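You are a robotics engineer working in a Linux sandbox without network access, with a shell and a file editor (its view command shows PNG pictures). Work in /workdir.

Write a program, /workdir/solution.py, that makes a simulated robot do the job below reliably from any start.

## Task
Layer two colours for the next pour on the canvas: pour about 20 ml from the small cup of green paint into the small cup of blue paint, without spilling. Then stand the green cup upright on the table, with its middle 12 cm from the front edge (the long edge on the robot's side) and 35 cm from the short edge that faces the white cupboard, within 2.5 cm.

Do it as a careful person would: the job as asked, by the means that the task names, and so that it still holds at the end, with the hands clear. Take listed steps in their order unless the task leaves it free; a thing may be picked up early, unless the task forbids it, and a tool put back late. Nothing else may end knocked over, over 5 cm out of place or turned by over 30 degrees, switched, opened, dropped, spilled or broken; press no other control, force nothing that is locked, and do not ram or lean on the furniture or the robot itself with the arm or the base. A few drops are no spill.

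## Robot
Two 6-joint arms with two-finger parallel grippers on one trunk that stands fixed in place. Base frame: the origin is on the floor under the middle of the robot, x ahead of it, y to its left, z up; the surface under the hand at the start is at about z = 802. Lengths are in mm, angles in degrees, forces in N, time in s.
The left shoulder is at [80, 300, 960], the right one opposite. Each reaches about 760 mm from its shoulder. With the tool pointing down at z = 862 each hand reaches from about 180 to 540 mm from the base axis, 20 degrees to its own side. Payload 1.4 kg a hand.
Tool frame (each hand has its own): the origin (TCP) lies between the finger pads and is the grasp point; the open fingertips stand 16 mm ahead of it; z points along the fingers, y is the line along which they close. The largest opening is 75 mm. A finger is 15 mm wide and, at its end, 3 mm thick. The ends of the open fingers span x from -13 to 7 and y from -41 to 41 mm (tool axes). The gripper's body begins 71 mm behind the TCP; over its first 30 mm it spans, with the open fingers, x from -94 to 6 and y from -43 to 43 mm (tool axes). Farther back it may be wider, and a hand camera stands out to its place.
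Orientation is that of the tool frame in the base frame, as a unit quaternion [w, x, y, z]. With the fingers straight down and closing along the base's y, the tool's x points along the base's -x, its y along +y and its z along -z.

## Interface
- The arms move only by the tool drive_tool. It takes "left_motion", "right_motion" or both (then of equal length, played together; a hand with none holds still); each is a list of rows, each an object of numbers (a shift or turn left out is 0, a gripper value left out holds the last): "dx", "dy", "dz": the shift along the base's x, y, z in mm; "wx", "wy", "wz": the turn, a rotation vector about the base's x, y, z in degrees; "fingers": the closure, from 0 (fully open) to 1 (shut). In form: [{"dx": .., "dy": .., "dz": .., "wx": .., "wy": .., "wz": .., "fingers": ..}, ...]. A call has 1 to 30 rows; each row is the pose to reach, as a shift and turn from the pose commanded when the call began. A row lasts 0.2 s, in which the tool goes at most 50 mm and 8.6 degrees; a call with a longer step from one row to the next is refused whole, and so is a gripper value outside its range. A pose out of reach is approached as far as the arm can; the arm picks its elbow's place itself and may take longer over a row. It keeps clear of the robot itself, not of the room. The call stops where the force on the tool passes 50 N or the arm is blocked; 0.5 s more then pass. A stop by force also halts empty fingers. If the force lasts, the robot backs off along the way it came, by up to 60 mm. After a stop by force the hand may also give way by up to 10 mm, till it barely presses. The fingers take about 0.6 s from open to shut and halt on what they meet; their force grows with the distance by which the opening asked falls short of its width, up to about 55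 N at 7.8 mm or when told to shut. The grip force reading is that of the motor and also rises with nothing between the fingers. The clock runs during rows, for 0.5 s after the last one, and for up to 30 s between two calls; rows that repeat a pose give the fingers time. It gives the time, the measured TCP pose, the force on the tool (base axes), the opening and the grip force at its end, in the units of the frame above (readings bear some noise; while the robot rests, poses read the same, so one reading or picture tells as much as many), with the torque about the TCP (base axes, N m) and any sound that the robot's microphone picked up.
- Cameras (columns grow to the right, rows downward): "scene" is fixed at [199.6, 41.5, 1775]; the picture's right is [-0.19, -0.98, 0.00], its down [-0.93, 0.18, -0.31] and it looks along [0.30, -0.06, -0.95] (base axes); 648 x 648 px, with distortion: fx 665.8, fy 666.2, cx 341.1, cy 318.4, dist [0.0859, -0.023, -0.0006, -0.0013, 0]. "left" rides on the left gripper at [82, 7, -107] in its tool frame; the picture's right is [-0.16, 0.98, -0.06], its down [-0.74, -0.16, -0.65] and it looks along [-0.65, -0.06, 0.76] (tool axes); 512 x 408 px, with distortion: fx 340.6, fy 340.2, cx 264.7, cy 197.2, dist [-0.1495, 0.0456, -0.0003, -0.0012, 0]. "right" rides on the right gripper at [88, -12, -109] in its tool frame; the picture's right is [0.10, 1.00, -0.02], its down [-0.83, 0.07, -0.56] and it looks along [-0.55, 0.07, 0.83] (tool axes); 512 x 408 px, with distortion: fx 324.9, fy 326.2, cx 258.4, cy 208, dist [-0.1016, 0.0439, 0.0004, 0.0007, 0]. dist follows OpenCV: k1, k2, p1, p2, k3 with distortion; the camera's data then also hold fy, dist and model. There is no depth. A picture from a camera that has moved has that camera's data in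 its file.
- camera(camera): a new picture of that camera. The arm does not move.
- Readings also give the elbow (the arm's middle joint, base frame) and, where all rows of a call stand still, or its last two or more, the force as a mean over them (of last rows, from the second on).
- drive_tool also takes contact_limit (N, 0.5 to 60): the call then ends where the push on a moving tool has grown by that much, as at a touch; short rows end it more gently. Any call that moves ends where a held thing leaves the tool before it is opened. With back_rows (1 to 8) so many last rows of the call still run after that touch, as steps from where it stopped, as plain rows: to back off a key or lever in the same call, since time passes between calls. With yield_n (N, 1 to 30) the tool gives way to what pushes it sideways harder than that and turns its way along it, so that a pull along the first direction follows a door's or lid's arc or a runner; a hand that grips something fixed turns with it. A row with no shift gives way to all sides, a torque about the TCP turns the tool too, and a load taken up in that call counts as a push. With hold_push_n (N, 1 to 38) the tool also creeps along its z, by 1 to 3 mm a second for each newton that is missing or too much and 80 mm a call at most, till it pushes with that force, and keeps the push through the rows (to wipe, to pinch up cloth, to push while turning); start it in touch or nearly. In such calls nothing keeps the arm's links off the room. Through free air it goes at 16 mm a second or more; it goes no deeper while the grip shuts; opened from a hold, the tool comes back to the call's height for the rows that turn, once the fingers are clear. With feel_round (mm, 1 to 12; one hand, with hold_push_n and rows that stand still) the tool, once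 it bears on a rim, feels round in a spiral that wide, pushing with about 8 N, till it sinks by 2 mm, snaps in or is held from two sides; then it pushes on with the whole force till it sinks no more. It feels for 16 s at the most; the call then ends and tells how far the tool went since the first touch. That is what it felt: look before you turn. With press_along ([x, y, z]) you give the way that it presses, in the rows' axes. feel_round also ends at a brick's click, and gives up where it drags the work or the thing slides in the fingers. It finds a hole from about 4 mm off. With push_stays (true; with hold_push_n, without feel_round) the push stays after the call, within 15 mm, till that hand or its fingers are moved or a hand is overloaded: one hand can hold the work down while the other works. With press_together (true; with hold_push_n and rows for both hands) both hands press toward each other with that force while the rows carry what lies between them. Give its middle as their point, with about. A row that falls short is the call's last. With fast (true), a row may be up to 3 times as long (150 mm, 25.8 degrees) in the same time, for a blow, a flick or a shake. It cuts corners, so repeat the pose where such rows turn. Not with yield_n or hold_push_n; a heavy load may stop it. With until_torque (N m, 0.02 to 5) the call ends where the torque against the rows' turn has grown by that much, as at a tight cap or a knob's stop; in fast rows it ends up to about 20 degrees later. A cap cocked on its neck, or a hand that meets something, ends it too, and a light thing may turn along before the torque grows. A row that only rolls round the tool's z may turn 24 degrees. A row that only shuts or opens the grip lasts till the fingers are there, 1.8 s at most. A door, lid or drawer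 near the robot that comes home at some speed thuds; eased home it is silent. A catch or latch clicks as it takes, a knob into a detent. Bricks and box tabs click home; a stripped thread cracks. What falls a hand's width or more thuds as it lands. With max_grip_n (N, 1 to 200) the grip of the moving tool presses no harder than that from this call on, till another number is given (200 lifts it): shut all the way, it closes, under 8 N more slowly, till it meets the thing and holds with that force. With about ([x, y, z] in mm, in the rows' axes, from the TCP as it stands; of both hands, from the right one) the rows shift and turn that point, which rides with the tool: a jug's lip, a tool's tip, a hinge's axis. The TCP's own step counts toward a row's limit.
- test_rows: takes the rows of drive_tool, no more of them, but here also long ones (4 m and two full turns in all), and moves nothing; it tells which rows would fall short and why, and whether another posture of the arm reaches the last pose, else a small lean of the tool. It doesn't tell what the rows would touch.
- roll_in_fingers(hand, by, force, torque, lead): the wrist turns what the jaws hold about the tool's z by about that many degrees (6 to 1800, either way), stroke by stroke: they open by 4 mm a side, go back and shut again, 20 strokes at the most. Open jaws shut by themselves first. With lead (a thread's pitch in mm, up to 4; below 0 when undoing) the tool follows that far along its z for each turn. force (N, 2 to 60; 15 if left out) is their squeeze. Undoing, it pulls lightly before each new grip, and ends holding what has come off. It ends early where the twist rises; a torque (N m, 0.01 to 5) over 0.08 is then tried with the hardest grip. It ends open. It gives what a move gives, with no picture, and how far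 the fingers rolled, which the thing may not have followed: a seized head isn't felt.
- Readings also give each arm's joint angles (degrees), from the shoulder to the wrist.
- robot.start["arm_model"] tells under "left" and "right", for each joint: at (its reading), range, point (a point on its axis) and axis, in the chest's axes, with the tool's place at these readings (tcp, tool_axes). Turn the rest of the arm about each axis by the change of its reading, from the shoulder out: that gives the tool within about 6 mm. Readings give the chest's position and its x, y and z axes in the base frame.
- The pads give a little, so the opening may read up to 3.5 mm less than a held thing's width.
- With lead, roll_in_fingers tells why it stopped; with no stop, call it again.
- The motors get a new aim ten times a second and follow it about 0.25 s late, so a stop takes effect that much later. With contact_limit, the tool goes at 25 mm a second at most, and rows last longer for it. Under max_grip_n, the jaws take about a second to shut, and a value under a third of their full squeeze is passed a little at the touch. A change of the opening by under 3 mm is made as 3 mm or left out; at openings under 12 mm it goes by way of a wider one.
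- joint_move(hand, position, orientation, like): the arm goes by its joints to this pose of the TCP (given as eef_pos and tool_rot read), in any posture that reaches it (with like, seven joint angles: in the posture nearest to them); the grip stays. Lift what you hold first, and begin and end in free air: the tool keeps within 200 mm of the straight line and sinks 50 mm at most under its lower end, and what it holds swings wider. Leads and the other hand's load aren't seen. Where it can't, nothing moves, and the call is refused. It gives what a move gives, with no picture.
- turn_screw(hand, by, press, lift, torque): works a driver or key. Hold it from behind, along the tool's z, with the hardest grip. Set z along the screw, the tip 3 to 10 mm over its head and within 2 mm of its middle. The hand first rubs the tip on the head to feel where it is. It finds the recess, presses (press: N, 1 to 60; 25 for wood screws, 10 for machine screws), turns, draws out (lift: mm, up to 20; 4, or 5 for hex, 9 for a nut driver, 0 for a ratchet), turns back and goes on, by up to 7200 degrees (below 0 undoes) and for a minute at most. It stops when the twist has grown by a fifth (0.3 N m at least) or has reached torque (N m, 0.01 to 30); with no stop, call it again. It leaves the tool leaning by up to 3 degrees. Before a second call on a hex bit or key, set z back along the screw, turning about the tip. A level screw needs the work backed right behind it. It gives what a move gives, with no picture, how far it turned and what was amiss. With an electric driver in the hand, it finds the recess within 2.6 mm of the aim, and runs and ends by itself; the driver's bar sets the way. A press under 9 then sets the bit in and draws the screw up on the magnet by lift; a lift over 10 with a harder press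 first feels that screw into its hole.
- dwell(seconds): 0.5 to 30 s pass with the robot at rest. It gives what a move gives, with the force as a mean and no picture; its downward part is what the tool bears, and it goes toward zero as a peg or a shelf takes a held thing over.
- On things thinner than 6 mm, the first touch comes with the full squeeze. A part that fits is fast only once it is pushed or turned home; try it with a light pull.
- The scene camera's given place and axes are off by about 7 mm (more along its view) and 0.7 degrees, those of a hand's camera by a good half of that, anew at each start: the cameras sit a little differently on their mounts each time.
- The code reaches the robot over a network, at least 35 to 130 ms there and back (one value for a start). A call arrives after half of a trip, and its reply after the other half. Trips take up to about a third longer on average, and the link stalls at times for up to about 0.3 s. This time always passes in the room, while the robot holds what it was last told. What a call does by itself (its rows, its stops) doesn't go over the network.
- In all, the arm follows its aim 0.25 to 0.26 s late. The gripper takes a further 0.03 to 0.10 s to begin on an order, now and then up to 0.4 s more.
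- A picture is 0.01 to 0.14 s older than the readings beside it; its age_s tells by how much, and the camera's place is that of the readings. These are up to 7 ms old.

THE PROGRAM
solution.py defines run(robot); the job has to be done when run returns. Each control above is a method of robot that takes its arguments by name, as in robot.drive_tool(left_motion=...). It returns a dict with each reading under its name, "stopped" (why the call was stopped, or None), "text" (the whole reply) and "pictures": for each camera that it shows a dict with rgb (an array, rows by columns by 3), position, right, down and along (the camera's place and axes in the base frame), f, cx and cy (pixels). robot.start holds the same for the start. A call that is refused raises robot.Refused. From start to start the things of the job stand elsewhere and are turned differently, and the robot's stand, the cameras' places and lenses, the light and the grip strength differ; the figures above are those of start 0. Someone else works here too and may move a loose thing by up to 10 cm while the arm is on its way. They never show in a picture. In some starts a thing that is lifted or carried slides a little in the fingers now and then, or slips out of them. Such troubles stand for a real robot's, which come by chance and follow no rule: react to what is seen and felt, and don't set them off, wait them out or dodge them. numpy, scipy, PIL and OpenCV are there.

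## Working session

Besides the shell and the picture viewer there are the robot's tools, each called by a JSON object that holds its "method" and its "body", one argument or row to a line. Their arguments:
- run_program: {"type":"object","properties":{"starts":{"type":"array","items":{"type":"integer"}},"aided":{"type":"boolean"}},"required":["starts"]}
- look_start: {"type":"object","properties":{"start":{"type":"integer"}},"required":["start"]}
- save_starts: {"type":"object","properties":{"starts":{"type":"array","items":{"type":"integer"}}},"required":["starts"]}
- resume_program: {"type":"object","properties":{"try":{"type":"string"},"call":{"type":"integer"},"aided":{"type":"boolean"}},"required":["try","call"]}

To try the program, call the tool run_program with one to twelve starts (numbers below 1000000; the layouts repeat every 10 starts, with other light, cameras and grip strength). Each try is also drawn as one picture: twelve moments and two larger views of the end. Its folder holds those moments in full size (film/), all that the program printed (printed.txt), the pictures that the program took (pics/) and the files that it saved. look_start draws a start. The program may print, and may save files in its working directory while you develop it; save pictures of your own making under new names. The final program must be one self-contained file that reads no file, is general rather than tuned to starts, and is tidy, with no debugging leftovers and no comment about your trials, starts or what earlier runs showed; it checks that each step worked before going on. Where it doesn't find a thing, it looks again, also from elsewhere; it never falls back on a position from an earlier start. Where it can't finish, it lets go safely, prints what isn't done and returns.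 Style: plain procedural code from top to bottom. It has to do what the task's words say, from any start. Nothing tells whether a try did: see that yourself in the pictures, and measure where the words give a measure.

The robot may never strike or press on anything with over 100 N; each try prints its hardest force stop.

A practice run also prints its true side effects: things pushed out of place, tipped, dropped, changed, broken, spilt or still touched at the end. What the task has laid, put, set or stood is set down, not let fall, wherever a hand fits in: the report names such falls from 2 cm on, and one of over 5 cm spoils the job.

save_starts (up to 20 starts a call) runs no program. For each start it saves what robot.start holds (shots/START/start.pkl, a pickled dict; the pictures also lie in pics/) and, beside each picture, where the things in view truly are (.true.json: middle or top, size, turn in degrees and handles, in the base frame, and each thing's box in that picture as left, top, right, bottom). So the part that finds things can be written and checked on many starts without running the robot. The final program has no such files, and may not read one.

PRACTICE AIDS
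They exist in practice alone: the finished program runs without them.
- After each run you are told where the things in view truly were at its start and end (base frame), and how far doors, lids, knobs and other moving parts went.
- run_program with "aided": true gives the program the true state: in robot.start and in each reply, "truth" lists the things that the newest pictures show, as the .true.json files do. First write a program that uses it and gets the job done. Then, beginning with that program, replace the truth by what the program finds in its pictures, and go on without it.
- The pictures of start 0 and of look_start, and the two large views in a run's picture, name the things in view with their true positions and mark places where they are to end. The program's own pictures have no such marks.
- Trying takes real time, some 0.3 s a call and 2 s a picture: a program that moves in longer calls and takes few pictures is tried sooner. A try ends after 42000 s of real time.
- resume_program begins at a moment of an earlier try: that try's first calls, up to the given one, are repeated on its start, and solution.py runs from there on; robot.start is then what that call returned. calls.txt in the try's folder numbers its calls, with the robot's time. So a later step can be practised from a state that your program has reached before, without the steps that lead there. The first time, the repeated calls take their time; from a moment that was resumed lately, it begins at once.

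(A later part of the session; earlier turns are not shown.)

```bash
cd /workdir && sed -n 1,520p solution.py
```

```text
"""Pour 20 ml of green paint onto the blue paint, then stand the green cup at its measured place.

Places are kept as the scene camera sees them; each arm is calibrated against them with its own camera.
The cup is held by its wall, one finger inside and above the paint, and pours from the opposite side.
Lengths are in mm, angles in degrees and volumes in ml.
"""
from itertools import product

import cv2
import numpy as np
from scipy.ndimage import gaussian_filter1d
from scipy.optimize import brentq, least_squares
from scipy.spatial.transform import Rotation

POUR_VOLUME = 20.0
FROM_FRONT_EDGE = 120.0
FROM_SHORT_EDGE = 350.0
NEAR_ENOUGH = 12.0  # half the tolerance; the other half is left for finding the edges
PUDDLE_AREA = 300.0

CUP_HEIGHT = 52.0
FOOT_RADIUS = 27.5
RIM_RADIUS = 35.0
WALL_SLOPE = 0.144
WALL = 1.0
LIP = 1.2
PAINT_HEAD = 2.6  # thick paint stops running when it stands this far above the lip
HUES = {"green": (122, 194), "blue": (207, 256)}
TABLE_NOMINAL = 802.0
TABLE_THICKNESS = 30.0
MAP_STEP = 5.0
MAP_POINTS = np.stack(np.meshgrid(np.arange(100, 900, MAP_STEP), np.arange(-450, 450, MAP_STEP), [0.0]), axis=-1)[:, :, 0]
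UP = np.array([0.0, 0.0, 1.0])

SIDES = {"left": 1, "right": -1}
PLATFORM = list(product((-150, 185), (-450, 450), (790, 860)))
JOINTS = [0, 1, 3, 4, 5, 6]
JOINT_RANGE = np.array([[-80, -40, 30, -79, 12, -108], [80, 105, 160, 79, 168, 108]], float)
STEADY_ELBOW = 52.0  # with a straighter elbow the hand is hard to place
# Friction keeps a joint this far behind its aim when it turns backward and forward.
JOINT_LAG = np.array([[-0.15, -1.0, -0.5, -0.4, -0.3, -0.3], [0.15, 0.5, 0.15, 0.2, 0.4, 0.35]])
ARM_ERROR_SPREAD = np.array([1.0, 2.0, 3.0, 5.0, 2.5, 2.5, 15.0, 12.0, 15.0])
FINGER_SECTIONS = [(17, -4, 5, 3), (0, -13, 5, 6), (-25, -25, 3, 12), (-71, -55, 0, 30)]  # z, from x, to x, thickness
FINGERTIP = (5.0, 1.5, 16.0)
HAND_MARGIN = 9
CAMERA_RADIUS = 18.0
CLEARANCE = 22.0
SETTLING = 4.0  # the soft arm pushes a cup on by this much as it comes to rest on it
OPENING = 75.0
STRADDLE = 42.0
GRIP_FORCE = 25.0
# Pitch of the hand, depth below the rim, and how far short of the cup's middle; flatter grips reach farther.
PINCHES = [(45, 18, 0), (41, 17, 0), (37, 16, 2), (34, 16, 3), (31, 15, 4),
           (31, 13, 10), (29, 12, 12), (27, 11, 13), (25, 10, 14), (23, 9, 15)]
POURING_DEPTH = 15
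SWINGS = (0, 10, -10, 20, -20, 32, -32, 45, -45, 60, -60)
# Place above the table, heading and pitch of the right hand when it looks for the short edge.
EDGE_VIEWS = [([330, -230, 260], 0, 68), ([380, -350, 220], -10, 78), ([380, -430, 230], -15, 75),
              ([380, -540, 240], -20, 69), ([340, -300, 280], -25, 64), ([350, -610, 250], -15, 63)]
ATTEMPTS = 7


class Setback(Exception):
    """A step did not work and has to be taken up afresh."""


# ---------------------------------------------------------------- geometry

def rot(vector):
    """Rotation matrix of a rotation vector in degrees."""
    return cv2.Rodrigues(np.radians(np.asarray(vector, float)))[0]


def turn_of(matrix):
    """Rotation vector, in degrees, of a rotation matrix or a frame."""
    return np.degrees(Rotation.from_matrix(matrix[:3, :3]).as_rotvec())


def frame(place=(0, 0, 0), axes=np.eye(3)):
    result = np.eye(4)
    result[:3, :3], result[:3, 3] = axes, place
    return result


def inverse(pose):
    return frame(-pose[:3, :3].T @ pose[:3, 3], pose[:3, :3].T)


def apply(pose, points):
    return np.asarray(points, float) @ pose[:3, :3].T + pose[:3, 3]


def gap_between(start, end):
    """The shift and the turn that lead from one frame to another."""
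    return end[:3, 3] - start[:3, 3], turn_of(end[:3, :3] @ start[:3, :3].T)


def between(start, end, share):
    shift, turn = gap_between(start, end)
    return frame(start[:3, 3] + share * shift, rot(share * turn) @ start[:3, :3])


def unit(vectors):
    return vectors / np.maximum(np.linalg.norm(vectors, axis=-1, keepdims=True), 1e-9)


def ring(radius, height, angles):
    return np.stack([radius * np.cos(angles), radius * np.sin(angles), height + 0 * angles], axis=-1)


def heading_of(vector):
    return np.degrees(np.arctan2(vector[1], vector[0]))


def lean_of(pose):
    """Angle between a frame's z axis and the vertical."""
    return np.degrees(np.arccos(np.clip(pose[2, 2], -1, 1)))


# ---------------------------------------------------------------- cameras

def camera_frame(picture):
    """The camera's frame as the picture's own data give it."""
    u, _, vt = np.linalg.svd(np.array([picture["right"], picture["down"], picture["along"]], float).T)
    return frame(picture["position"], u @ vt)


def lens(picture):
    matrix = np.array([[picture["f"], 0, picture["cx"]], [0, picture.get("fy", picture["f"]), picture["cy"]], [0, 0, 1]])
    return matrix, np.asarray(picture.get("dist", np.zeros(5)), float)


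def project(picture, points):
    """Pixels of points given in the camera's frame."""
    matrix, (k1, k2, p1, p2, k3) = lens(picture)
    depth = np.maximum(points[..., 2], 5.0)
    x, y = points[..., 0] / depth, points[..., 1] / depth
    r2 = np.minimum(x * x + y * y, 1.6)
    gain = 1 + r2 * (k1 + r2 * (k2 + r2 * k3)) + 2 * (p1 * y + p2 * x)
    return np.stack([x * gain + p2 * r2, y * gain + p1 * r2], axis=-1) * np.diag(matrix)[:2] + matrix[:2, 2]


def rays(picture, pixels):
    """Viewing directions of pixels in the camera's frame."""
    flat = cv2.undistortPoints(np.asarray(pixels, float).reshape(-1, 1, 2), *lens(picture))[:, 0]
    return unit(np.c_[flat, np.ones(len(flat))])


def meet_plane(camera, directions, height):
    """Where viewing directions, given in a camera's frame, meet a level plane."""
    directions = unit(directions) @ camera[:3, :3].T
    return camera[:3, 3] + directions * (height - camera[2, 3]) / np.minimum(directions[:, 2:], -0.05)


def sample(image, pixels):
    """Values of a float image at a two-dimensional array of pixels; zero outside it."""
    return cv2.remap(image, pixels.astype(np.float32), None, cv2.INTER_LINEAR)


def fill_hull(image, pixels, value):
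    hull = cv2.convexHull(np.round(np.clip(pixels, -9000, 9000) * 8).astype(np.int32))
    cv2.fillConvexPoly(image, hull, value, shift=3)


def clear_of_hand(picture, tool_in_camera, gap):
    """1 where the hand's own fingers and body leave its camera's view free."""
    free = np.ones(picture["rgb"].shape[:2], np.float32)
    parts = [[(x, y, z) for x in (-85, -4) for y in (-60, 60) for z in (-71, -100)]]
    for side in (-1, 1):
        for sections in zip(FINGER_SECTIONS, FINGER_SECTIONS[1:]):
            parts.append([(x, side * (gap / 2 + y), z) for z, back, front, thick in sections
                          for x in (back, front) for y in (0, thick)])
    for part in parts:
        fill_hull(free, project(picture, apply(tool_in_camera, part)), 0)
    return cv2.erode(free, np.ones((HAND_MARGIN, HAND_MARGIN), np.uint8))


# ---------------------------------------------------------------- seeing the cups

def colour_mask(picture, colour):
    """From 0 to 1, how well each pixel fits a paint's colour."""
    smooth = cv2.GaussianBlur(picture["rgb"].astype(np.float32) / 255, (0, 0), 0.7)
    hue, saturation, value = cv2.split(cv2.cvtColor(smooth, cv2.COLOR_RGB2HSV))
    low, high = HUES[colour]
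    return (np.clip(np.minimum(hue - low, high - hue) / 8 + 0.5, 0, 1) * np.clip((saturation - 0.36 * value) / 0.12, 0, 1)
            * np.clip((value * saturation - 0.04) / 0.04, 0, 1))


def foot_of(cup):
    """Where a standing cup's foot is, reckoned from its upper part, which a picture fixes best."""
    return apply(cup, UP * 0.7 * CUP_HEIGHT) - UP * 0.7 * CUP_HEIGHT


def cup_silhouette(picture, cup):
    """Mask of the pixels that a cup covers; cup is the frame of its foot in the camera's frame."""
    angles = np.linspace(0, 2 * np.pi, 40)
    points = np.r_[ring(FOOT_RADIUS, 0, angles), ring(RIM_RADIUS + LIP, CUP_HEIGHT - LIP, angles)]
    mask = np.zeros(picture["rgb"].shape[:2], np.float32)
    fill_hull(mask, project(picture, apply(cup, points)), 1)
    return mask


def cup_outline(cup):
    """Points of the cup's outline as the camera sees it, and their outward normals, in the cup's frame."""
    eye = inverse(cup)[:3, 3]
    facing = np.arctan2(eye[1], eye[0])
    half = np.arccos(np.clip((FOOT_RADIUS + WALL_SLOPE * eye[2]) / np.hypot(eye[0], eye[1]), -1, 1))
    angles = np.linspace(-np.pi, np.pi, 80, endpoint=False)
    points, normals = [], []
    for radius, height, way in ((RIM_RADIUS, CUP_HEIGHT - LIP, 1), (FOOT_RADIUS - LIP, LIP, -1)):
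        above = np.sign(eye[2] - height)
        arc = facing + angles[way * above * (np.abs(angles) - half) >= 0]
        middle = ring(radius, height, arc)
        normal = unit(np.cross(ring(1, 0, arc + np.pi / 2), eye - middle)) * above
        points.append(middle + LIP * normal)
        normals.append(normal)
    if half > 0.6:
        heights = np.linspace(4, CUP_HEIGHT - 10, 16)
        for angle in (facing - half, facing + half):
            points.append(ring(FOOT_RADIUS + WALL_SLOPE * heights, heights, angle + 0 * heights))
            normals.append(ring(1, -WALL_SLOPE, angle + 0 * heights))
    return np.concatenate(points), np.concatenate(normals)


def peak(scores):
    """Place of each row's maximum, between the samples, and its height."""
    rows = np.arange(len(scores))
    best = np.clip(scores.argmax(axis=1), 1, scores.shape[1] - 2)
    before, top, after = (scores[rows, best + shift] for shift in (-1, 0, 1))
    return best + np.clip((after - before) / np.maximum(2 * (2 * top - before - after), 1e-6), -1, 1), top


def nudged(cup, change):
    """A cup's frame after a shift (mm) and a tilt (degrees) about its own middle."""
    middle = UP * CUP_HEIGHT / 2
    return cup @ frame(middle + change[:3], rot([change[3], change[4], 0])) @ frame(-middle)


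def fit_cup(picture, mask, free, guess, spread, first_reach):
    """Fit the cup's outline to the edges of its colour, near a guess that is good to spread (mm, degrees).

    Edges are at first sought within first_reach radii of the outline, then ever closer to it.
    Gives the cup's frame, and the shares of the visible and of the whole outline that the edges bear out.
    """
    rgb = picture["rgb"].astype(np.float32)
    logs = np.log(cv2.GaussianBlur(rgb, (0, 0), 1.0) + 8)
    tint = logs[..., 1] - logs[..., 0]  # still shows where the wall mirrors the room at a grazing angle
    size = picture["f"] * RIM_RADIUS / np.linalg.norm(guess[:3, 3])
    change = np.zeros(5)
    for reach in np.geomspace(first_reach, 0.03, 6):
        points, normals = cup_outline(nudged(guess, change))
        pixels = project(picture, apply(nudged(guess, change), points))
        outward = unit(project(picture, apply(nudged(guess, change), points + 0.1 * normals)) - pixels)
        width = np.ceil(max(reach * size, 2)) + 3
        steps = np.arange(-width, width + 0.1, 0.5)
        lines = pixels[:, None] + outward[:, None] * steps[:, None]
        slope = np.linalg.norm(gaussian_filter1d(sample(rgb, lines), 1.5, axis=1, order=1), axis=2)[:, 6:-6]
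        inside = np.max([sample(mask, lines - outward[:, None] * size * depth) * weight
                         for depth, weight in ((0, 1), (0.1, 0.9), (0.2, 0.8), (0.3, 0.7))], axis=0)[:, :-12]
        beyond = np.min([sample(tint, lines + outward[:, None] * size * depth) for depth in (0.1, 0.2, 0.3)], axis=0)
        outside = np.maximum(sample(mask, lines), np.clip((sample(tint, lines) - beyond - 0.05) / 0.15, 0, 1))[:, 12:]
        place, strength = peak(np.log1p(slope) * inside * (1.15 - outside) * (1 - 0.3 * (steps[6:-6] / width) ** 2))
        place = peak(slope * (np.abs(np.arange(slope.shape[1]) - place[:, None]) < 3))[0]
        edges = pixels + outward * (steps[6] + 0.5 * place[:, None])
        visible = sample(free, lines)[:, np.abs(steps) <= 4].min(axis=1) > 0.9
        good = visible & (strength > 0.3) & (sample(free, edges[None])[0] > 0.9)
        if good.sum() < 20:
            return None

        def misses(trial):
            return ((project(picture, apply(nudged(guess, trial), points)) - edges) * outward).sum(axis=1)

        weight = good.astype(float)
        for _ in range(3):
            change = least_squares(lambda x: np.r_[weight * misses(x), x / spread], change, method="lm").x
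            weight = good / (1 + (misses(change) / max(0.3 * reach * size, 1.0)) ** 2)
    good &= np.abs(misses(change)) < max(1.3, 0.025 * size)
    return {"cup": nudged(guess, change), "share": good.sum() / visible.sum(), "whole": good.mean()}


def find_cup_near(picture, colour, free, guess, spread, search, least_share=0.6):
    """Find a cup up to search degrees away from where it is expected in a picture."""
    mask = colour_mask(picture, colour)
    shape = cup_silhouette(picture, guess)
    if shape.sum() < 100:
        return None
    border = cv2.dilate(shape, np.ones((15, 15), np.uint8))
    x, y, w, h = cv2.boundingRect(border.astype(np.uint8))
    pad = int(picture["f"] * np.radians(search))
    evidence = np.pad((2 * mask - 1) * free, pad)[y:y + h + 2 * pad, x:x + w + 2 * pad]
    match = cv2.matchTemplate(evidence, (2 * shape - border)[y:y + h, x:x + w], cv2.TM_CCORR)
    shift = np.array(cv2.minMaxLoc(match)[3]) - pad
    middle = np.array([x + w / 2, y + h / 2])
    swing = np.degrees(np.cross(*rays(picture, [middle, middle + shift])))
    centre = apply(guess, UP * CUP_HEIGHT / 2)
    matched = frame(rot(swing) @ centre - centre) @ guess
    best = None
    for first, reach in ((matched, 0.25), (matched, 0.1), (guess, 0.06)):
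        fit = fit_cup(picture, mask, free, first, np.repeat(spread, [3, 2]), reach)
        if fit and fit["share"] > least_share and fit["whole"] > 0.3:
            best, least_share = fit, fit["share"]
        if least_share > 0.88:
            break
    return best


def find_cup_anywhere(picture, camera, free, colour, table, spread):
    """Find the cup of a colour that stands upright on the table, among all patches of that colour."""
    mask = colour_mask(picture, colour)
    patches = cv2.morphologyEx((mask * free > 0.5).astype(np.uint8), cv2.MORPH_OPEN, np.ones((5, 5), np.uint8))
    _, _, stats, middles = cv2.connectedComponentsWithStats(patches)
    best, best_score = None, 0.5
    for area, middle in zip(stats[1:, cv2.CC_STAT_AREA], middles[1:]):
        foot = meet_plane(camera, rays(picture, middle), table + 0.6 * CUP_HEIGHT)[0] - UP * 0.6 * CUP_HEIGHT
        guess = inverse(camera) @ frame(foot)
        if not 0.45 < area / max(cup_silhouette(picture, guess).sum(), 1) < 2.2:
            continue
        fit = find_cup_near(picture, colour, free, guess, spread, 2)
        if fit:
            shape = cup_silhouette(picture, fit["cup"])
            inner = cv2.erode(shape, np.ones((5, 5), np.uint8)) * free > 0
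            outer = cv2.dilate(shape, np.ones((13, 13), np.uint8)) > cv2.dilate(shape, np.ones((7, 7), np.uint8))
            score = fit["whole"] * mask[inner].mean() ** 2 * (1 - 0.5 * mask[outer].mean())
            if score > best_score:
                best, best_score = fit, score
    return best


# ---------------------------------------------------------------- seeing the paint

def inner_radius(height):
    return FOOT_RADIUS - WALL + WALL_SLOPE * height


def volume_at(level):
    """Millilitres in an upright cup that is filled to a level."""
    return np.pi * (inner_radius(level) ** 3 - inner_radius(WALL) ** 3) / (3000 * WALL_SLOPE)


def volume_kept(tilt):
    """Millilitres that stay in a tilted cup once the paint has stopped running."""
    heights = np.linspace(WALL, CUP_HEIGHT, 200)
    radii, tilt = inner_radius(heights), np.radians(tilt)
    dry = np.clip((radii[-1] - ((CUP_HEIGHT - heights) * np.cos(tilt) + PAINT_HEAD) / np.sin(tilt)) / radii, -1, 1)
    return np.mean(radii ** 2 * (np.arccos(dry) - dry * np.sqrt(1 - dry ** 2))) * (CUP_HEIGHT - WALL) / 1000


def paint_level(picture, cup, up, low=5.0, high=42.0):
    """Height of the line that the paint draws round the wall of a nearly upright cup; up is in the cup's axes."""
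    eye = inverse(cup)[:3, 3]
    arc = np.linspace(-1.05, 1.05, 96)
    angles = np.arctan2(eye[1], eye[0]) + np.r_[arc, np.pi + 1.2 * arc]
    heights = np.arange(low - 4, high + 4, 0.125)
    grid = heights[:, None] - inner_radius(heights)[:, None] * (ring(1, 0, angles) @ up) / up[2]
    wall = ring(inner_radius(grid), grid, angles + 0 * grid)
    pixels = project(picture, apply(cup, wall))
    unrolled = sample(np.sqrt(picture["rgb"].astype(np.float32) + 10), pixels).reshape(len(heights), 24, 8, 3).mean(axis=2)
    blur = max(0.4, np.linalg.norm(eye) / picture["f"]) / 0.125
    step = np.linalg.norm(gaussian_filter1d(unrolled, blur, axis=0, order=1), axis=2)

    clear = cv2.erode(cup_silhouette(picture, cup), np.ones((9, 9), np.uint8), borderValue=0)
    rim = project(picture, apply(cup, ring(RIM_RADIUS, CUP_HEIGHT - LIP, np.linspace(0, 2 * np.pi, 60))))
    cv2.polylines(clear, [np.round(rim).astype(np.int32)], True, 0, int(5 + 4 * picture["f"] / np.linalg.norm(eye)))
    usable = sample(clear, pixels[:, 4::8]) > 0.9
    if usable.mean() < 0.4:
        return []
    step = np.where(usable, np.log1p(np.minimum(step / np.median(step[usable]), 8)), np.log(2.5)).astype(np.float32)

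    leans = np.mgrid[-1.8:1.81:0.15, -1.8:1.81:0.15].reshape(2, -1).T
    shifts = np.round(leans @ ring(1, 0, angles[4::8])[:, :2].T / 0.125).astype(int)
    rows = np.arange(32, len(heights) - 32)
    scores = step[rows[:, None, None] + shifts, np.arange(24)].mean(axis=2) - 0.05 * (leans ** 2).sum(axis=1)
    row = scores.max(axis=1).argmax()
    return [heights[rows[row]]] if scores.max() > 1.1 else []


# ---------------------------------------------------------------- seeing the table

def top_view(picture, camera, free, points):
    """Colours of a grid of points on the table, and which of them the camera sees."""
    pixels = project(picture, apply(inverse(camera), points))
    return sample(picture["rgb"].astype(np.float32), pixels), sample(free, pixels) > 0.99


def find_edge(view, table_frame, depth, span, skew):
    """Find where the dark table ends against the lighter floor.

    The edge is sought along the frame's y within span, up to depth either side of its origin and up to skew
    degrees askew, with the floor toward x. Gives the two ends of the stretch that was seen.
    """
    across, along = np.arange(-depth - 150, depth + 150, 2.0), np.arange(*span, 4.0)
    points = np.stack([*np.meshgrid(across, along), np.zeros((len(along), len(across)))], axis=-1)
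    rgb, seen = top_view(*view, apply(table_frame, points))
    seen = cv2.erode(seen.astype(np.uint8), np.ones((5, 13), np.uint8)) > 0
    logs = cv2.blur(np.log(rgb + 8), (3, 3))
    inner, outer = np.roll(logs, 3, axis=1), np.roll(logs, -3, axis=1)
    lighter = (outer - inner).mean(axis=2)
    step = np.maximum(lighter, -0.5 * lighter) + 3 * (outer - inner).std(axis=2)  # glare can outshine the floor
    lasts = np.abs(np.roll(logs, -7, axis=1) - outer).max(axis=2) < 0.08 + 0.3 * step
    floor_like = (outer.max(axis=2) < np.log(200)) & (outer.std(axis=2) < 0.3)
    votes = np.tanh(np.maximum(step - 0.08, 0) / 0.25) * (seen & lasts & floor_like)

    rows, columns = np.arange(len(along))[:, None], np.flatnonzero(np.abs(across) <= depth)
    best, line = 0.0, None
    for angle in np.arange(-skew, skew + 0.1, 0.4):
        lines = columns + np.round(along * np.tan(np.radians(angle)) / 2).astype(int)[:, None]
        support, length = votes[rows, lines].sum(axis=0), seen[rows, lines].sum(axis=0)
        dark = (votes * np.clip(5.3 - inner.mean(axis=2), 0, 1.5))[rows, lines].sum(axis=0)
        scores = dark * support / (length + 10) * (support > 18) * (support > 0.3 * length)
        if scores.max() > best:
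            best, line = scores.max(), lines[:, scores.argmax()]
    if line is None:
        return None
    found = votes[rows[:, 0], line] > 0.3
    x = (across[line] + 2 * (peak(gaussian_filter1d(step, 1.0)[rows, line[:, None] + np.arange(-4, 5)])[0] - 4))[found]
    y = along[found]
    offset, slope = least_squares(lambda p: p[0] + p[1] * y - x, np.polyfit(y, x, 1)[::-1], loss="cauchy").x
    ends = np.array([[offset + slope * end, end, 0] for end in np.percentile(y, [8, 92])])
    eye = apply(inverse(table_frame), view[1][:3, 3])
    overhang = max(eye[0] - offset - slope * eye[1], 0)
    ends[:, 0] -= overhang * TABLE_THICKNESS / eye[2]  # from beyond the edge, the top's dark side shows too
    return apply(table_frame, ends)


def without_cups(view, cups):
    """A view in which the cups at these frames count as hidden."""
    picture, camera, free = view
    for cup in cups:
        free = free * (1 - cv2.dilate(cup_silhouette(picture, inverse(camera) @ cup), np.ones((7, 7), np.uint8)))
    return picture, camera, free


def green_map(view, table):
    """Where on the table a view shows the green paint's colour."""
    picture, camera, free = view
    pixels = project(picture, apply(inverse(camera), MAP_POINTS + UP * table))
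    return sample(colour_mask(picture, "green") * free, pixels) > 0.8


def height_map(view, table):
    """A cautious guess at how high things stand on the dark table: pale ones low, coloured ones as high as a cup."""
    points = MAP_POINTS + UP * table
    rgb, seen = top_view(*view, points)
    rgb = cv2.blur(rgb, (3, 3)) + 4
    bare = rgb[seen & (rgb.mean(axis=2) <= np.percentile(rgb[seen].mean(axis=1), 50))].mean(axis=0)
    rgb *= bare.mean() / bare
    light, spread = rgb.max(axis=2), np.ptp(rgb, axis=2)
    pale = light > 0.7 * np.percentile(light[seen], 98)
    coloured = (spread > 0.5 * light) & (light > 1.3 * bare.mean())
    heights = np.where(points[..., 0] < np.max(PLATFORM, axis=0)[0], 60.0, 0.0)
    for things, height in ((pale, 28.0), (coloured, CUP_HEIGHT)):
        solid = cv2.morphologyEx((things & seen).astype(np.uint8), cv2.MORPH_OPEN, np.ones((4, 4), np.uint8))
        heights = np.maximum(heights, height * solid)
    return heights


# ---------------------------------------------------------------- the arms

def tool_axes(heading, pitch):
    """Axes of a tool that points along a heading, pitch degrees below the level, and closes level."""
    return rot([0, 0, heading]) @ rot([0, pitch + 90, 0])


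def from_base(state, hand, place):
    """The level way from an arm's base to a place."""
    return (place - state["start"]["arm_model"][hand]["point"][0])[:2]


def bearing(state, hand, place):
    return heading_of(from_base(state, hand, place))


def joints(state, hand):
    return np.array(state["now"][hand + "_joint angles"], float)[JOINTS]


def forward(state, hand, angles):
    """The tool's frame that the motors report at these joint angles."""
    model = state["start"]["arm_model"][hand]
    pose = frame(state["start"]["chest position"])
    for joint, angle in zip(JOINTS, angles):
        turn = rot(np.multiply(model["axis"][joint], angle - model["at"][joint]))
        pose = pose @ frame(model["point"][joint] - turn @ model["point"][joint], turn)
    return pose @ frame(model["tcp"], np.transpose(model["tool_axes"]))


def true_tool(state, hand, angles=None, errors=None):
    """The tool's frame with the arm's estimated errors (joint offsets and a shift) taken into account."""
    angles = joints(state, hand) if angles is None else angles
    errors = state["errors"][hand] if errors is None else errors
    return frame(errors[6:]) @ forward(state, hand, angles + errors[:6])


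def tool_miss(state, hand, angles, target):
    miss = true_tool(state, hand, angles) - target
    return np.concatenate([miss[:3, 3], 200 * miss[:3, :3].ravel()])


def solve_joints(state, hand, target, guess=(0, 40, 80, 20, 90, 0)):
    """Joint readings that bring the tool truly to a frame, and by how much it would fall short."""
    low, high = JOINT_RANGE
    solution = least_squares(lambda angles: tool_miss(state, hand, angles, target), np.clip(guess, low + 1, high - 1),
                             bounds=(low, high), xtol=1e-4, ftol=1e-3)
    return solution.x, np.linalg.norm(solution.fun)


def least_turns(state, hand, angles, target):
    """Small turns of the joints that take the tool most of the way to a frame close by."""
    return least_squares(lambda turns: np.r_[tool_miss(state, hand, angles + turns, target), 3.5 * JOINT_LAG[0] * turns],
                         np.zeros(6), method="lm", ftol=1e-3).x


def reaches(state, hand, *targets):
    return all(solve_joints(state, hand, target)[1] < 0.5 for target in targets)


def drive(state, hand, rows, **options):
    """Play rows; a refusal, a stop or a shortfall is a setback."""
    try:
        reply = state["now"] = state["robot"].drive_tool(**{hand + "_motion": rows}, **options)
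```

View /workdir/v/l.png

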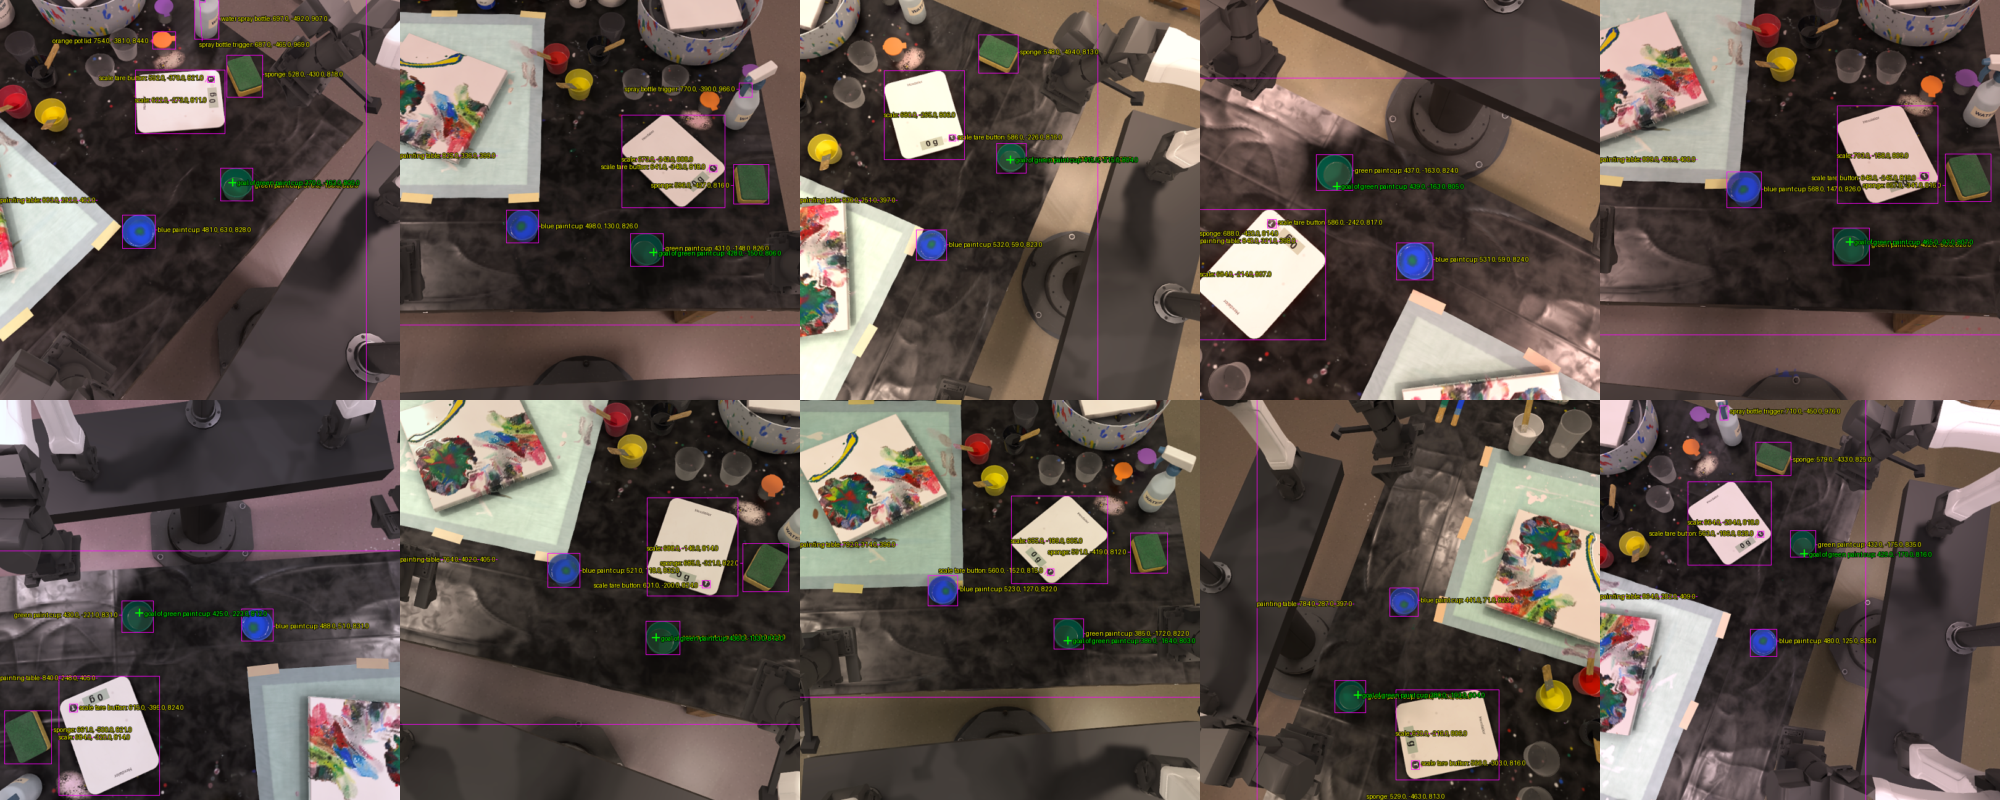

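```bash
cd /workdir && sed -n 520,900p solution.py
```

```text
        reply = state["now"] = state["robot"].drive_tool(**{hand + "_motion": rows}, **options)
    except state["robot"].Refused as refusal:
        raise Setback(f"a move was refused: {refusal}") from refusal
    trouble = reply["stopped"] or next((f"{key}: {reply[key]}" for key in reply if "out of reach" in key), None)
    if trouble:
        state["aims"][hand], state["leads"][hand] = joints(state, hand), np.zeros(6)
        raise Setback(trouble)


def send_aims(state, hand, aims):
    """Command the tool through the poses of a series of joint angles, a row or more for each."""
    poses = [forward(state, hand, state["aims"][hand])]
    for before, aim in zip([state["aims"][hand], *aims], aims):
        shift, turn = gap_between(poses[-1], forward(state, hand, aim))
        count = 1 + int(max(np.linalg.norm(shift) / 45, np.linalg.norm(turn) / 7.8))
        poses += [forward(state, hand, angles) for angles in np.linspace(before, aim, count + 1)[1:]]
    poses.append(poses[-1])
    for first in range(0, len(poses) - 1, 30):
        steps = [np.concatenate(gap_between(poses[first], pose)).tolist() for pose in poses[first + 1:first + 31]]
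        drive(state, hand, [dict(zip(("dx", "dy", "dz", "wx", "wy", "wz"), step)) for step in steps])
    state["aims"][hand] = aims[-1]


def follow(state, hand, path):
    """Lead the joints along a path, aiming ahead of each by what its friction holds it back."""
    lead = state["leads"][hand]
    trim = state["aims"][hand] - path[0] - lead  # what this posture needs on top; it fades on a long way
    aims = []
    for before, angles in zip(path, path[1:]):
        lead = np.clip(lead + 2 * (angles - before), *JOINT_LAG)
        aims.append(angles + lead + trim / (1 + np.sum((angles - path[0]) ** 2) / 25 ** 2))
    state["leads"][hand] = lead
    send_aims(state, hand, aims)


def move(state, hand, target, pace=1.0, within=None):
    """Ease the tool along a line to a true frame; with within, nudge it on till it is that near."""
    here = true_tool(state, hand)
    shift, turn = gap_between(here, target)
    count = int(np.hypot(np.linalg.norm(shift) / 27, np.linalg.norm(turn) / 4.8) / pace) + 2
    path = [joints(state, hand)]
    for share in np.sin(np.linspace(0, np.pi / 2, count + 1)[1:]) ** 2:
        path.append(solve_joints(state, hand, between(here, target, share), path[-1])[0])
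    follow(state, hand, path)
    for _ in range(7 if within else 0):
        shift, turn = gap_between(true_tool(state, hand), true_tool(state, hand, path[-1]))
        if np.linalg.norm(shift) < within and np.linalg.norm(turn) < 0.8:
            break
        angles = joints(state, hand)
        turns = least_turns(state, hand, angles, true_tool(state, hand, path[-1]))
        follow(state, hand, np.linspace(angles, angles + 0.55 * turns, 5))  # a joint that breaks free runs on


def relax(state, hand):
    """Take the aim back to where the arm stands, so that it presses on nothing."""
    send_aims(state, hand, np.linspace(state["aims"][hand], joints(state, hand), 4)[1:])
    state["leads"][hand] = np.zeros(6)


def set_gap(state, hand, gap):
    drive(state, hand, [{"fingers": float(1 - gap / OPENING)}] * 3, max_grip_n=GRIP_FORCE)


def wait(state, seconds):
    state["now"] = state["robot"].dwell(seconds=seconds)


def rise(state, hand):
    """Bring a low hand straight up, above the cups."""
    tool = true_tool(state, hand)
    lack = state["table"] + CUP_HEIGHT + 55 - min(tool[2, 3], (tool @ state["mounts"][hand])[2, 3])
    if lack > 5:
        move(state, hand, frame(UP * lack) @ tool, pace=0.4)


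def park(state, hand):
    rest = frame([330, 330 * SIDES[hand], state["table"] + 200], tool_axes(0, 65))
    if np.linalg.norm(gap_between(true_tool(state, hand), rest)[0]) > 30:
        rise(state, hand)
        move(state, hand, rest)


# ---------------------------------------------------------------- looking and calibrating

def clear_of_robot(state, picture):
    """1 where the robot's platform and arms leave the scene camera's view free."""
    free = np.ones(picture["rgb"].shape[:2], np.float32)
    ball = unit(np.array(list(product((-1, 0, 1), repeat=3)), float))
    parts = [PLATFORM]
    for hand in SIDES:
        tool = true_tool(state, hand)
        shoulder = np.add(state["start"]["chest position"], state["start"]["arm_model"][hand]["point"][1])
        elbow, wrist = np.array(state["now"][hand + "_elbow"]), apply(tool, [-50, 0, -230])
        half = state["now"][hand + "_finger_gap"] / 2 + 8
        fingers = [*product((-15, 8), (-half, half), [20]), *product((-100, 10), (-60, 60), (-70, -200))]
        bracket = np.r_[state["mounts"][hand][:3, 3] + 28 * ball, [0, 0, -140] + 20 * ball]
        parts += [np.r_[shoulder + 55 * ball, elbow + 55 * ball], np.r_[elbow + 65 * ball, wrist + 65 * ball],
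                  apply(tool, fingers), apply(tool, bracket)]
    for part in parts:
        fill_hull(free, project(picture, apply(inverse(camera_frame(picture)), part)), 0)
    return free


def look(state, name):
    """A new picture, with the camera's best known frame and the part of the view that is free."""
    picture = state["robot"].camera(camera=name)["pictures"][name]
    if name == "scene":
        return picture, camera_frame(picture), clear_of_robot(state, picture)
    mount, gap = state["mounts"][name], state["now"][name + "_finger_gap"]
    return picture, true_tool(state, name) @ mount, clear_of_hand(picture, inverse(mount), gap)


def find_fingertip(picture, tip, root):
    """Pixel of a dark finger's end against a light background, from the expected pixels of its end and root."""
    grey = cv2.GaussianBlur(picture["rgb"].astype(np.float32).max(axis=2), (0, 0), 0.7)
    near = cv2.circle(np.zeros(grey.shape, np.uint8), (int(tip[0]), int(tip[1])), 50, 1, -1) > 0
    dark, light = np.percentile(grey[near], [1, 50])
    if light <= 1.7 * dark:
        return None
    _, labels, stats, _ = cv2.connectedComponentsWithStats((near & (grey < (light + dark) / 2)).astype(np.uint8))
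    pixels = np.argwhere(labels == 1 + stats[1:, cv2.CC_STAT_AREA].argmax())[:, ::-1]
    end = pixels[np.argsort(pixels @ (tip - root))[-8:]].mean(axis=0)
    return end if np.linalg.norm(end - tip) < 35 else None


def calibrate_mount(state, hand):
    """Hold the open fingers up against the light and correct the camera's seat from where it sees their ends."""
    mount = state["mounts"][hand]
    for pitch in (4, -8, 14, -2):
        move(state, hand, frame([480, 300 * SIDES[hand], state["table"] + 290], tool_axes(0, pitch)))
        picture = look(state, hand)[0]
        half = state["now"][hand + "_finger_gap"] / 2
        tips = np.array([np.add(FINGERTIP, [0, half, 0]) * [1, side, 1] for side in (-1, 1)])
        roots = np.array([[3, side * (half + 4), -25] for side in (-1, 1)])
        seen = [find_fingertip(picture, *project(picture, apply(inverse(mount), pair))) for pair in zip(tips, roots)]
        if any(pixel is None for pixel in seen):
            continue

        def misses(x):
            pixels = project(picture, apply(inverse(frame(x[:3]) @ mount @ frame(axes=rot(x[3:]))), tips))
            return np.r_[(pixels - seen).ravel(), x[:3] / 3.0, x[3:] / 0.3]

        solution = least_squares(misses, np.zeros(6))
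        if solution.cost < 15:
            state["mounts"][hand] = frame(solution.x[:3]) @ mount @ frame(axes=rot(solution.x[3:]))
            return
    print(f"The {hand} camera did not make out its fingertips; its seat is taken as given.")


def short_edge_offsets(state, hand, errors=None):
    """How far along the front edge lie the points of the short edge that an arm's camera has seen."""
    offsets = []
    for edge in state["edges"][hand]:
        camera = inverse(state["front"]) @ true_tool(state, hand, edge["angles"], errors) @ state["mounts"][hand]
        offsets += list(meet_plane(camera, edge["ends"], 0)[:, 1])
    return np.array(offsets)


def calibrate_arm(state, hand):
    """Estimate the arm's errors from all its camera's sightings of the cups and of the table's short edge."""
    def misses(errors):
        parts = [errors / ARM_ERROR_SPREAD]
        for age, sighting in enumerate(reversed(state["sightings"][hand])):
            camera = true_tool(state, hand, sighting["angles"], errors) @ state["mounts"][hand]
            cup = camera @ sighting["cup"]
            miss, sightline = foot_of(cup) - sighting["foot"], cup[:3, 3] - camera[:3, 3]
            distance, weight = np.linalg.norm(sightline), sighting["whole"] ** 2 * (0.6 + 0.6 / (1 + age))
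            parts.append(weight * np.r_[np.cross(miss, sightline / distance) / (1 + distance / 200),
                                        miss @ sightline / distance / (1 + (distance / 170) ** 2),
                                        np.degrees(cup[:2, 2]) / (1 + distance / 250)])
        if state["edges"][hand]:
            offsets = short_edge_offsets(state, hand, errors)
            parts.append((offsets - offsets.mean()) / 2.5)
        return np.concatenate(parts)

    state["errors"][hand] = least_squares(misses, state["errors"][hand], loss="soft_l1", f_scale=2.0,
                                          x_scale=ARM_ERROR_SPREAD, ftol=1e-5).x


def standing(state):
    """Colours of the cups that are on the table."""
    return ["blue"] if state["grip"] else ["blue", "green"]


def overview(state):
    """Update the standing cups' places from the scene camera. Gives its view and the colours that it saw.

    Sightings of a cup that was hidden from this camera are kept only if the cup turns out not to have moved.
    """
    _, camera, _ = view = look(state, "scene")
    seen = []
    for colour in standing(state):
        fit = find_cup_anywhere(*view, colour, state["table"], (12, 0.3))
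        if not fit:
            continue
        seen.append(colour)
        foot = state["cups"][colour] = meet_plane(camera, apply(fit["cup"], [UP * 35]), state["table"] + 35)[0] - UP * 35
        for sightings in state["sightings"].values():
            for sighting in sightings:
                sighting["sure"] |= sighting["colour"] == colour and np.linalg.norm(sighting["foot"] - foot) < 5
            sightings[:] = [sighting for sighting in sightings if sighting["sure"] or sighting["colour"] != colour]
    return view, seen


def sight(state, hand):
    """Look at the standing cups from above and from a hand. Gives their feet as the hand sees them.

    A small miss is put down to the arm, a larger one to the cup having moved. A hand that only watches for
    the other one allows itself little, as correcting its own errors would not help the hand that pours.
    """
    confirmed = overview(state)[1]
    picture, camera, free = without_cups(look(state, hand), [held_cup(state)] if state["grip"] else [])
    slack, spread = (25, (8, 2)) if len(state["sightings"][hand]) >= 3 else (90, (30, 6))
    own_miss = 9 if state["grip"] and state["grip"]["hand"] != hand else slack
    fits = {}
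    for colour in standing(state):
        foot = state["cups"].get(colour)
        fit = foot is not None and find_cup_near(picture, colour, free, inverse(camera) @ frame(foot), spread, 12)
        if fit and np.linalg.norm(foot_of(camera @ fit["cup"]) - foot) < own_miss:
            fits[colour] = dict(fit, angles=joints(state, hand), colour=colour, foot=foot, sure=colour in confirmed)
            state["sightings"][hand].append(fits[colour])
        elif colour not in confirmed:
            fit = find_cup_anywhere(picture, camera, free, colour, state["table"], (30, 6))
            if fit and abs(foot_of(camera @ fit["cup"])[2] - state["table"]) < slack:
                state["cups"][colour] = np.r_[foot_of(camera @ fit["cup"])[:2], state["table"]]
                fits[colour] = fit
    if "green" in fits and fits["green"]["whole"] > 0.8:
        state["levels"] += paint_level(picture, fits["green"]["cup"], UP)
    calibrate_arm(state, hand)
    camera = true_tool(state, hand) @ state["mounts"][hand]
    return {colour: foot_of(camera @ fit["cup"]) for colour, fit in fits.items()}


def viewpoint(state, hand, foot, heading, pitch, distance):
    """The tool's frame that shows a cup from a distance, in the part of the picture that the fingers leave free."""
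    picture = state["start"]["pictures"][hand]
    rows, columns, _ = picture["rgb"].shape
    middle = apply(state["mounts"][hand], distance * rays(picture, [columns / 2, 0.23 * rows])[0])
    return frame(foot + UP * CUP_HEIGHT / 2, tool_axes(heading, pitch)) @ frame(-middle)


def view_cup(state, hand, colour, distance, swing=0, pitches=(65, 58, 51, 44)):
    """Point a hand's camera at a cup from above and behind it, and take a sighting."""
    foot = state["cups"][colour]
    for farther, pitch in product((0, 60, 120, 200), pitches):
        pose = viewpoint(state, hand, foot, bearing(state, hand, foot) + swing, pitch, distance + farther)
        if reaches(state, hand, pose):
            rise(state, hand)
            move(state, hand, pose)
            break
    return sight(state, hand).get(colour)


def find_cups(state):
    """Park the arms, find both cups and map what else is on the table; the hands search what the scene camera misses."""
    for hand in SIDES:
        park(state, hand)
    view, seen = overview(state)
    rest = without_cups(view, [frame(state["cups"][colour]) for colour in seen])
    state["heights"] = height_map(rest, state["table"])
    state["stains"].append(green_map(rest, state["table"]))
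    for hand, swing in product(SIDES, (25, 55, 0)):
        if set(seen) == set(HUES):
            break
        heading = -SIDES[hand] * swing
        base = frame([60, 300 * SIDES[hand], state["table"]], rot([0, 0, heading]))
        move(state, hand, base @ frame([330, 0, 220], tool_axes(0, 68)))
        seen += list(sight(state, hand)) + overview(state)[1]
        park(state, hand)
    missing = set(HUES) - set(seen)
    if missing:
        raise Setback(f"the {missing.pop()} cup was not seen standing on the table")


def sight_short_edge(state, hand):
    """A hand's sighting, if any, of the table's short edge on the robot's right, where the white cupboard stands."""
    view = look(state, hand)
    ends = find_edge(view, state["front"] @ frame([0, 530, 0], rot([0, 0, 90])), 170, (10, 400), 4)
    if ends is None:
        return []
    stretch = apply(inverse(state["front"]), ends)
    length, skew, _ = np.ptp(stretch, axis=0)
    if length < 100 or skew > 0.06 * length:
        return []
    return [{"angles": joints(state, hand), "ends": apply(inverse(view[1]), ends), "offset": stretch[:, 1].mean()}]


# ---------------------------------------------------------------- planning

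def headroom(state, places, radius):
    """Least height of points above whatever stands on the table within a radius, the green cup aside."""
    rooms = []
    for place in places:
        near = np.linalg.norm(MAP_POINTS[..., :2] - place[:2], axis=-1) < radius
        over_blue = np.linalg.norm((state["cups"]["blue"] - place)[:2]) < radius + RIM_RADIUS
        rooms.append(place[2] - state["table"] - state["heights"][near].max(initial=CUP_HEIGHT * over_blue))
    return min(rooms)


def camera_room(state, hand, tool, margin=20):
    """Free height under the hand's camera, which is its lowest part, and within a margin round it."""
    return headroom(state, [(tool @ state["mounts"][hand])[:3, 3]], CAMERA_RADIUS + margin) - CAMERA_RADIUS


def pinch(side, pitch, depth, short):
    """The tool's frame on a cup's left (1) or right (-1) wall, in the frame of the cup's foot."""
    wall = frame([0, side * (RIM_RADIUS - WALL / 2), CUP_HEIGHT], rot([-side * np.degrees(WALL_SLOPE), 0, 0]))
    ahead = depth / np.tan(np.radians(pitch)) / 2 - 2 - short
    return wall @ frame([ahead, 0, -depth], tool_axes(0, pitch)) @ frame([-FINGERTIP[0], 0, -FINGERTIP[2]])


def holding(grip, cup):
    """The tool's frame that brings the held cup to a frame."""
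    return cup @ inverse(grip["cup"])


def held_cup(state):
    return true_tool(state, state["grip"]["hand"]) @ state["grip"]["cup"]


def under_held_cup(state):
    """The upright frame on the table under the held cup."""
    cup = held_cup(state)
    return frame([*cup[:2, 3], state["table"]], rot([0, 0, heading_of(cup[:3, 0])]))


def beside(blue, side):
    """The green cup's frame, upright next to the blue one."""
    return blue @ frame([0, side * (2 * RIM_RADIUS + 28), 0])


def tipped(blue, side, tilt, short=-3.0):
    """The green cup's frame with its lip short of the blue cup's middle, as low as its wall clears the rim."""
    height = min(CUP_HEIGHT, RIM_RADIUS / np.tan(np.radians(tilt) + WALL_SLOPE)) + 15
    lip = frame([0, side * short, CUP_HEIGHT + height], rot([side * tilt, 0, 0]))
    return blue @ lip @ frame([0, side * RIM_RADIUS, -CUP_HEIGHT])


def facings(state, hand, place):
    """Upright frames at a place that head away from an arm, the straightest first."""
    return [frame(place, rot([0, 0, bearing(state, hand, place) + swing])) for swing in SWINGS]


def plan_pour(state, grip):
    """The blue cup's frame, headed so that the arm can go through the whole pour with this grip."""
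    for blue in facings(state, grip["hand"], state["cups"]["blue"]):
        cups = [beside(blue, grip["side"]), tipped(blue, grip["side"], 35, 50), tipped(blue, grip["side"], 72)]
        if reaches(state, grip["hand"], *[holding(grip, frame(blue[:3, 0] * spare + UP * 20) @ cup)
                                          for cup in cups for spare in (15, -15)]):
            return blue
    return None


def plan_stand(state, grip, place):
    """The held cup's frame at a place on the table, headed so that the arm gets there with room for its camera."""
    cups = [cup for cup in facings(state, grip["hand"], place)
            if reaches(state, grip["hand"], *[frame(UP * lift) @ holding(grip, cup) for lift in (-15, 40)])]
    return max(cups, key=lambda cup: round(min(camera_room(state, grip["hand"], holding(grip, cup)), 15)), default=None)


def plan_grip(state, to_pour):
    """The best pinch on the green cup: deep, straight, with room for the camera and, if need be, fit to pour with."""
    options = []
    for hand, side, (rank, shape) in product(SIDES, (-1, 1), enumerate(PINCHES)):
        for swing, cup in zip(SWINGS, facings(state, hand, state["cups"]["green"])):
            tool = cup @ pinch(side, *shape)
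            room = camera_room(state, hand, tool)
            cost = (rank + abs(swing) / 15 + max(15 - room, 0) / 3 + 2 * max(-room, 0)
                    + (3 if shape[1] < POURING_DEPTH else 1.5 * (side != SIDES[hand])))
            options.append((cost, {"hand": hand, "side": side, "pitch": shape[0], "depth": shape[1], "tool": tool,
                                   "place": state["cups"]["green"], "cup": inverse(pinch(side, *shape[:2], 0))}))
    best, least, unfit = None, np.inf, []
    for cost, grip in sorted(options, key=lambda option: option[0]):
        kind = grip["hand"], grip["side"], grip["pitch"], grip["depth"]
        if cost >= least or kind in unfit:
            continue
        angles, shortfall = solve_joints(state, grip["hand"], grip["tool"])
        cost += max(STEADY_ELBOW - angles[2], 0) ** 2 / 60
        if shortfall > 0.5 or cost >= least:
            continue
        if to_pour and grip["depth"] >= POURING_DEPTH and plan_pour(state, grip) is None:
```

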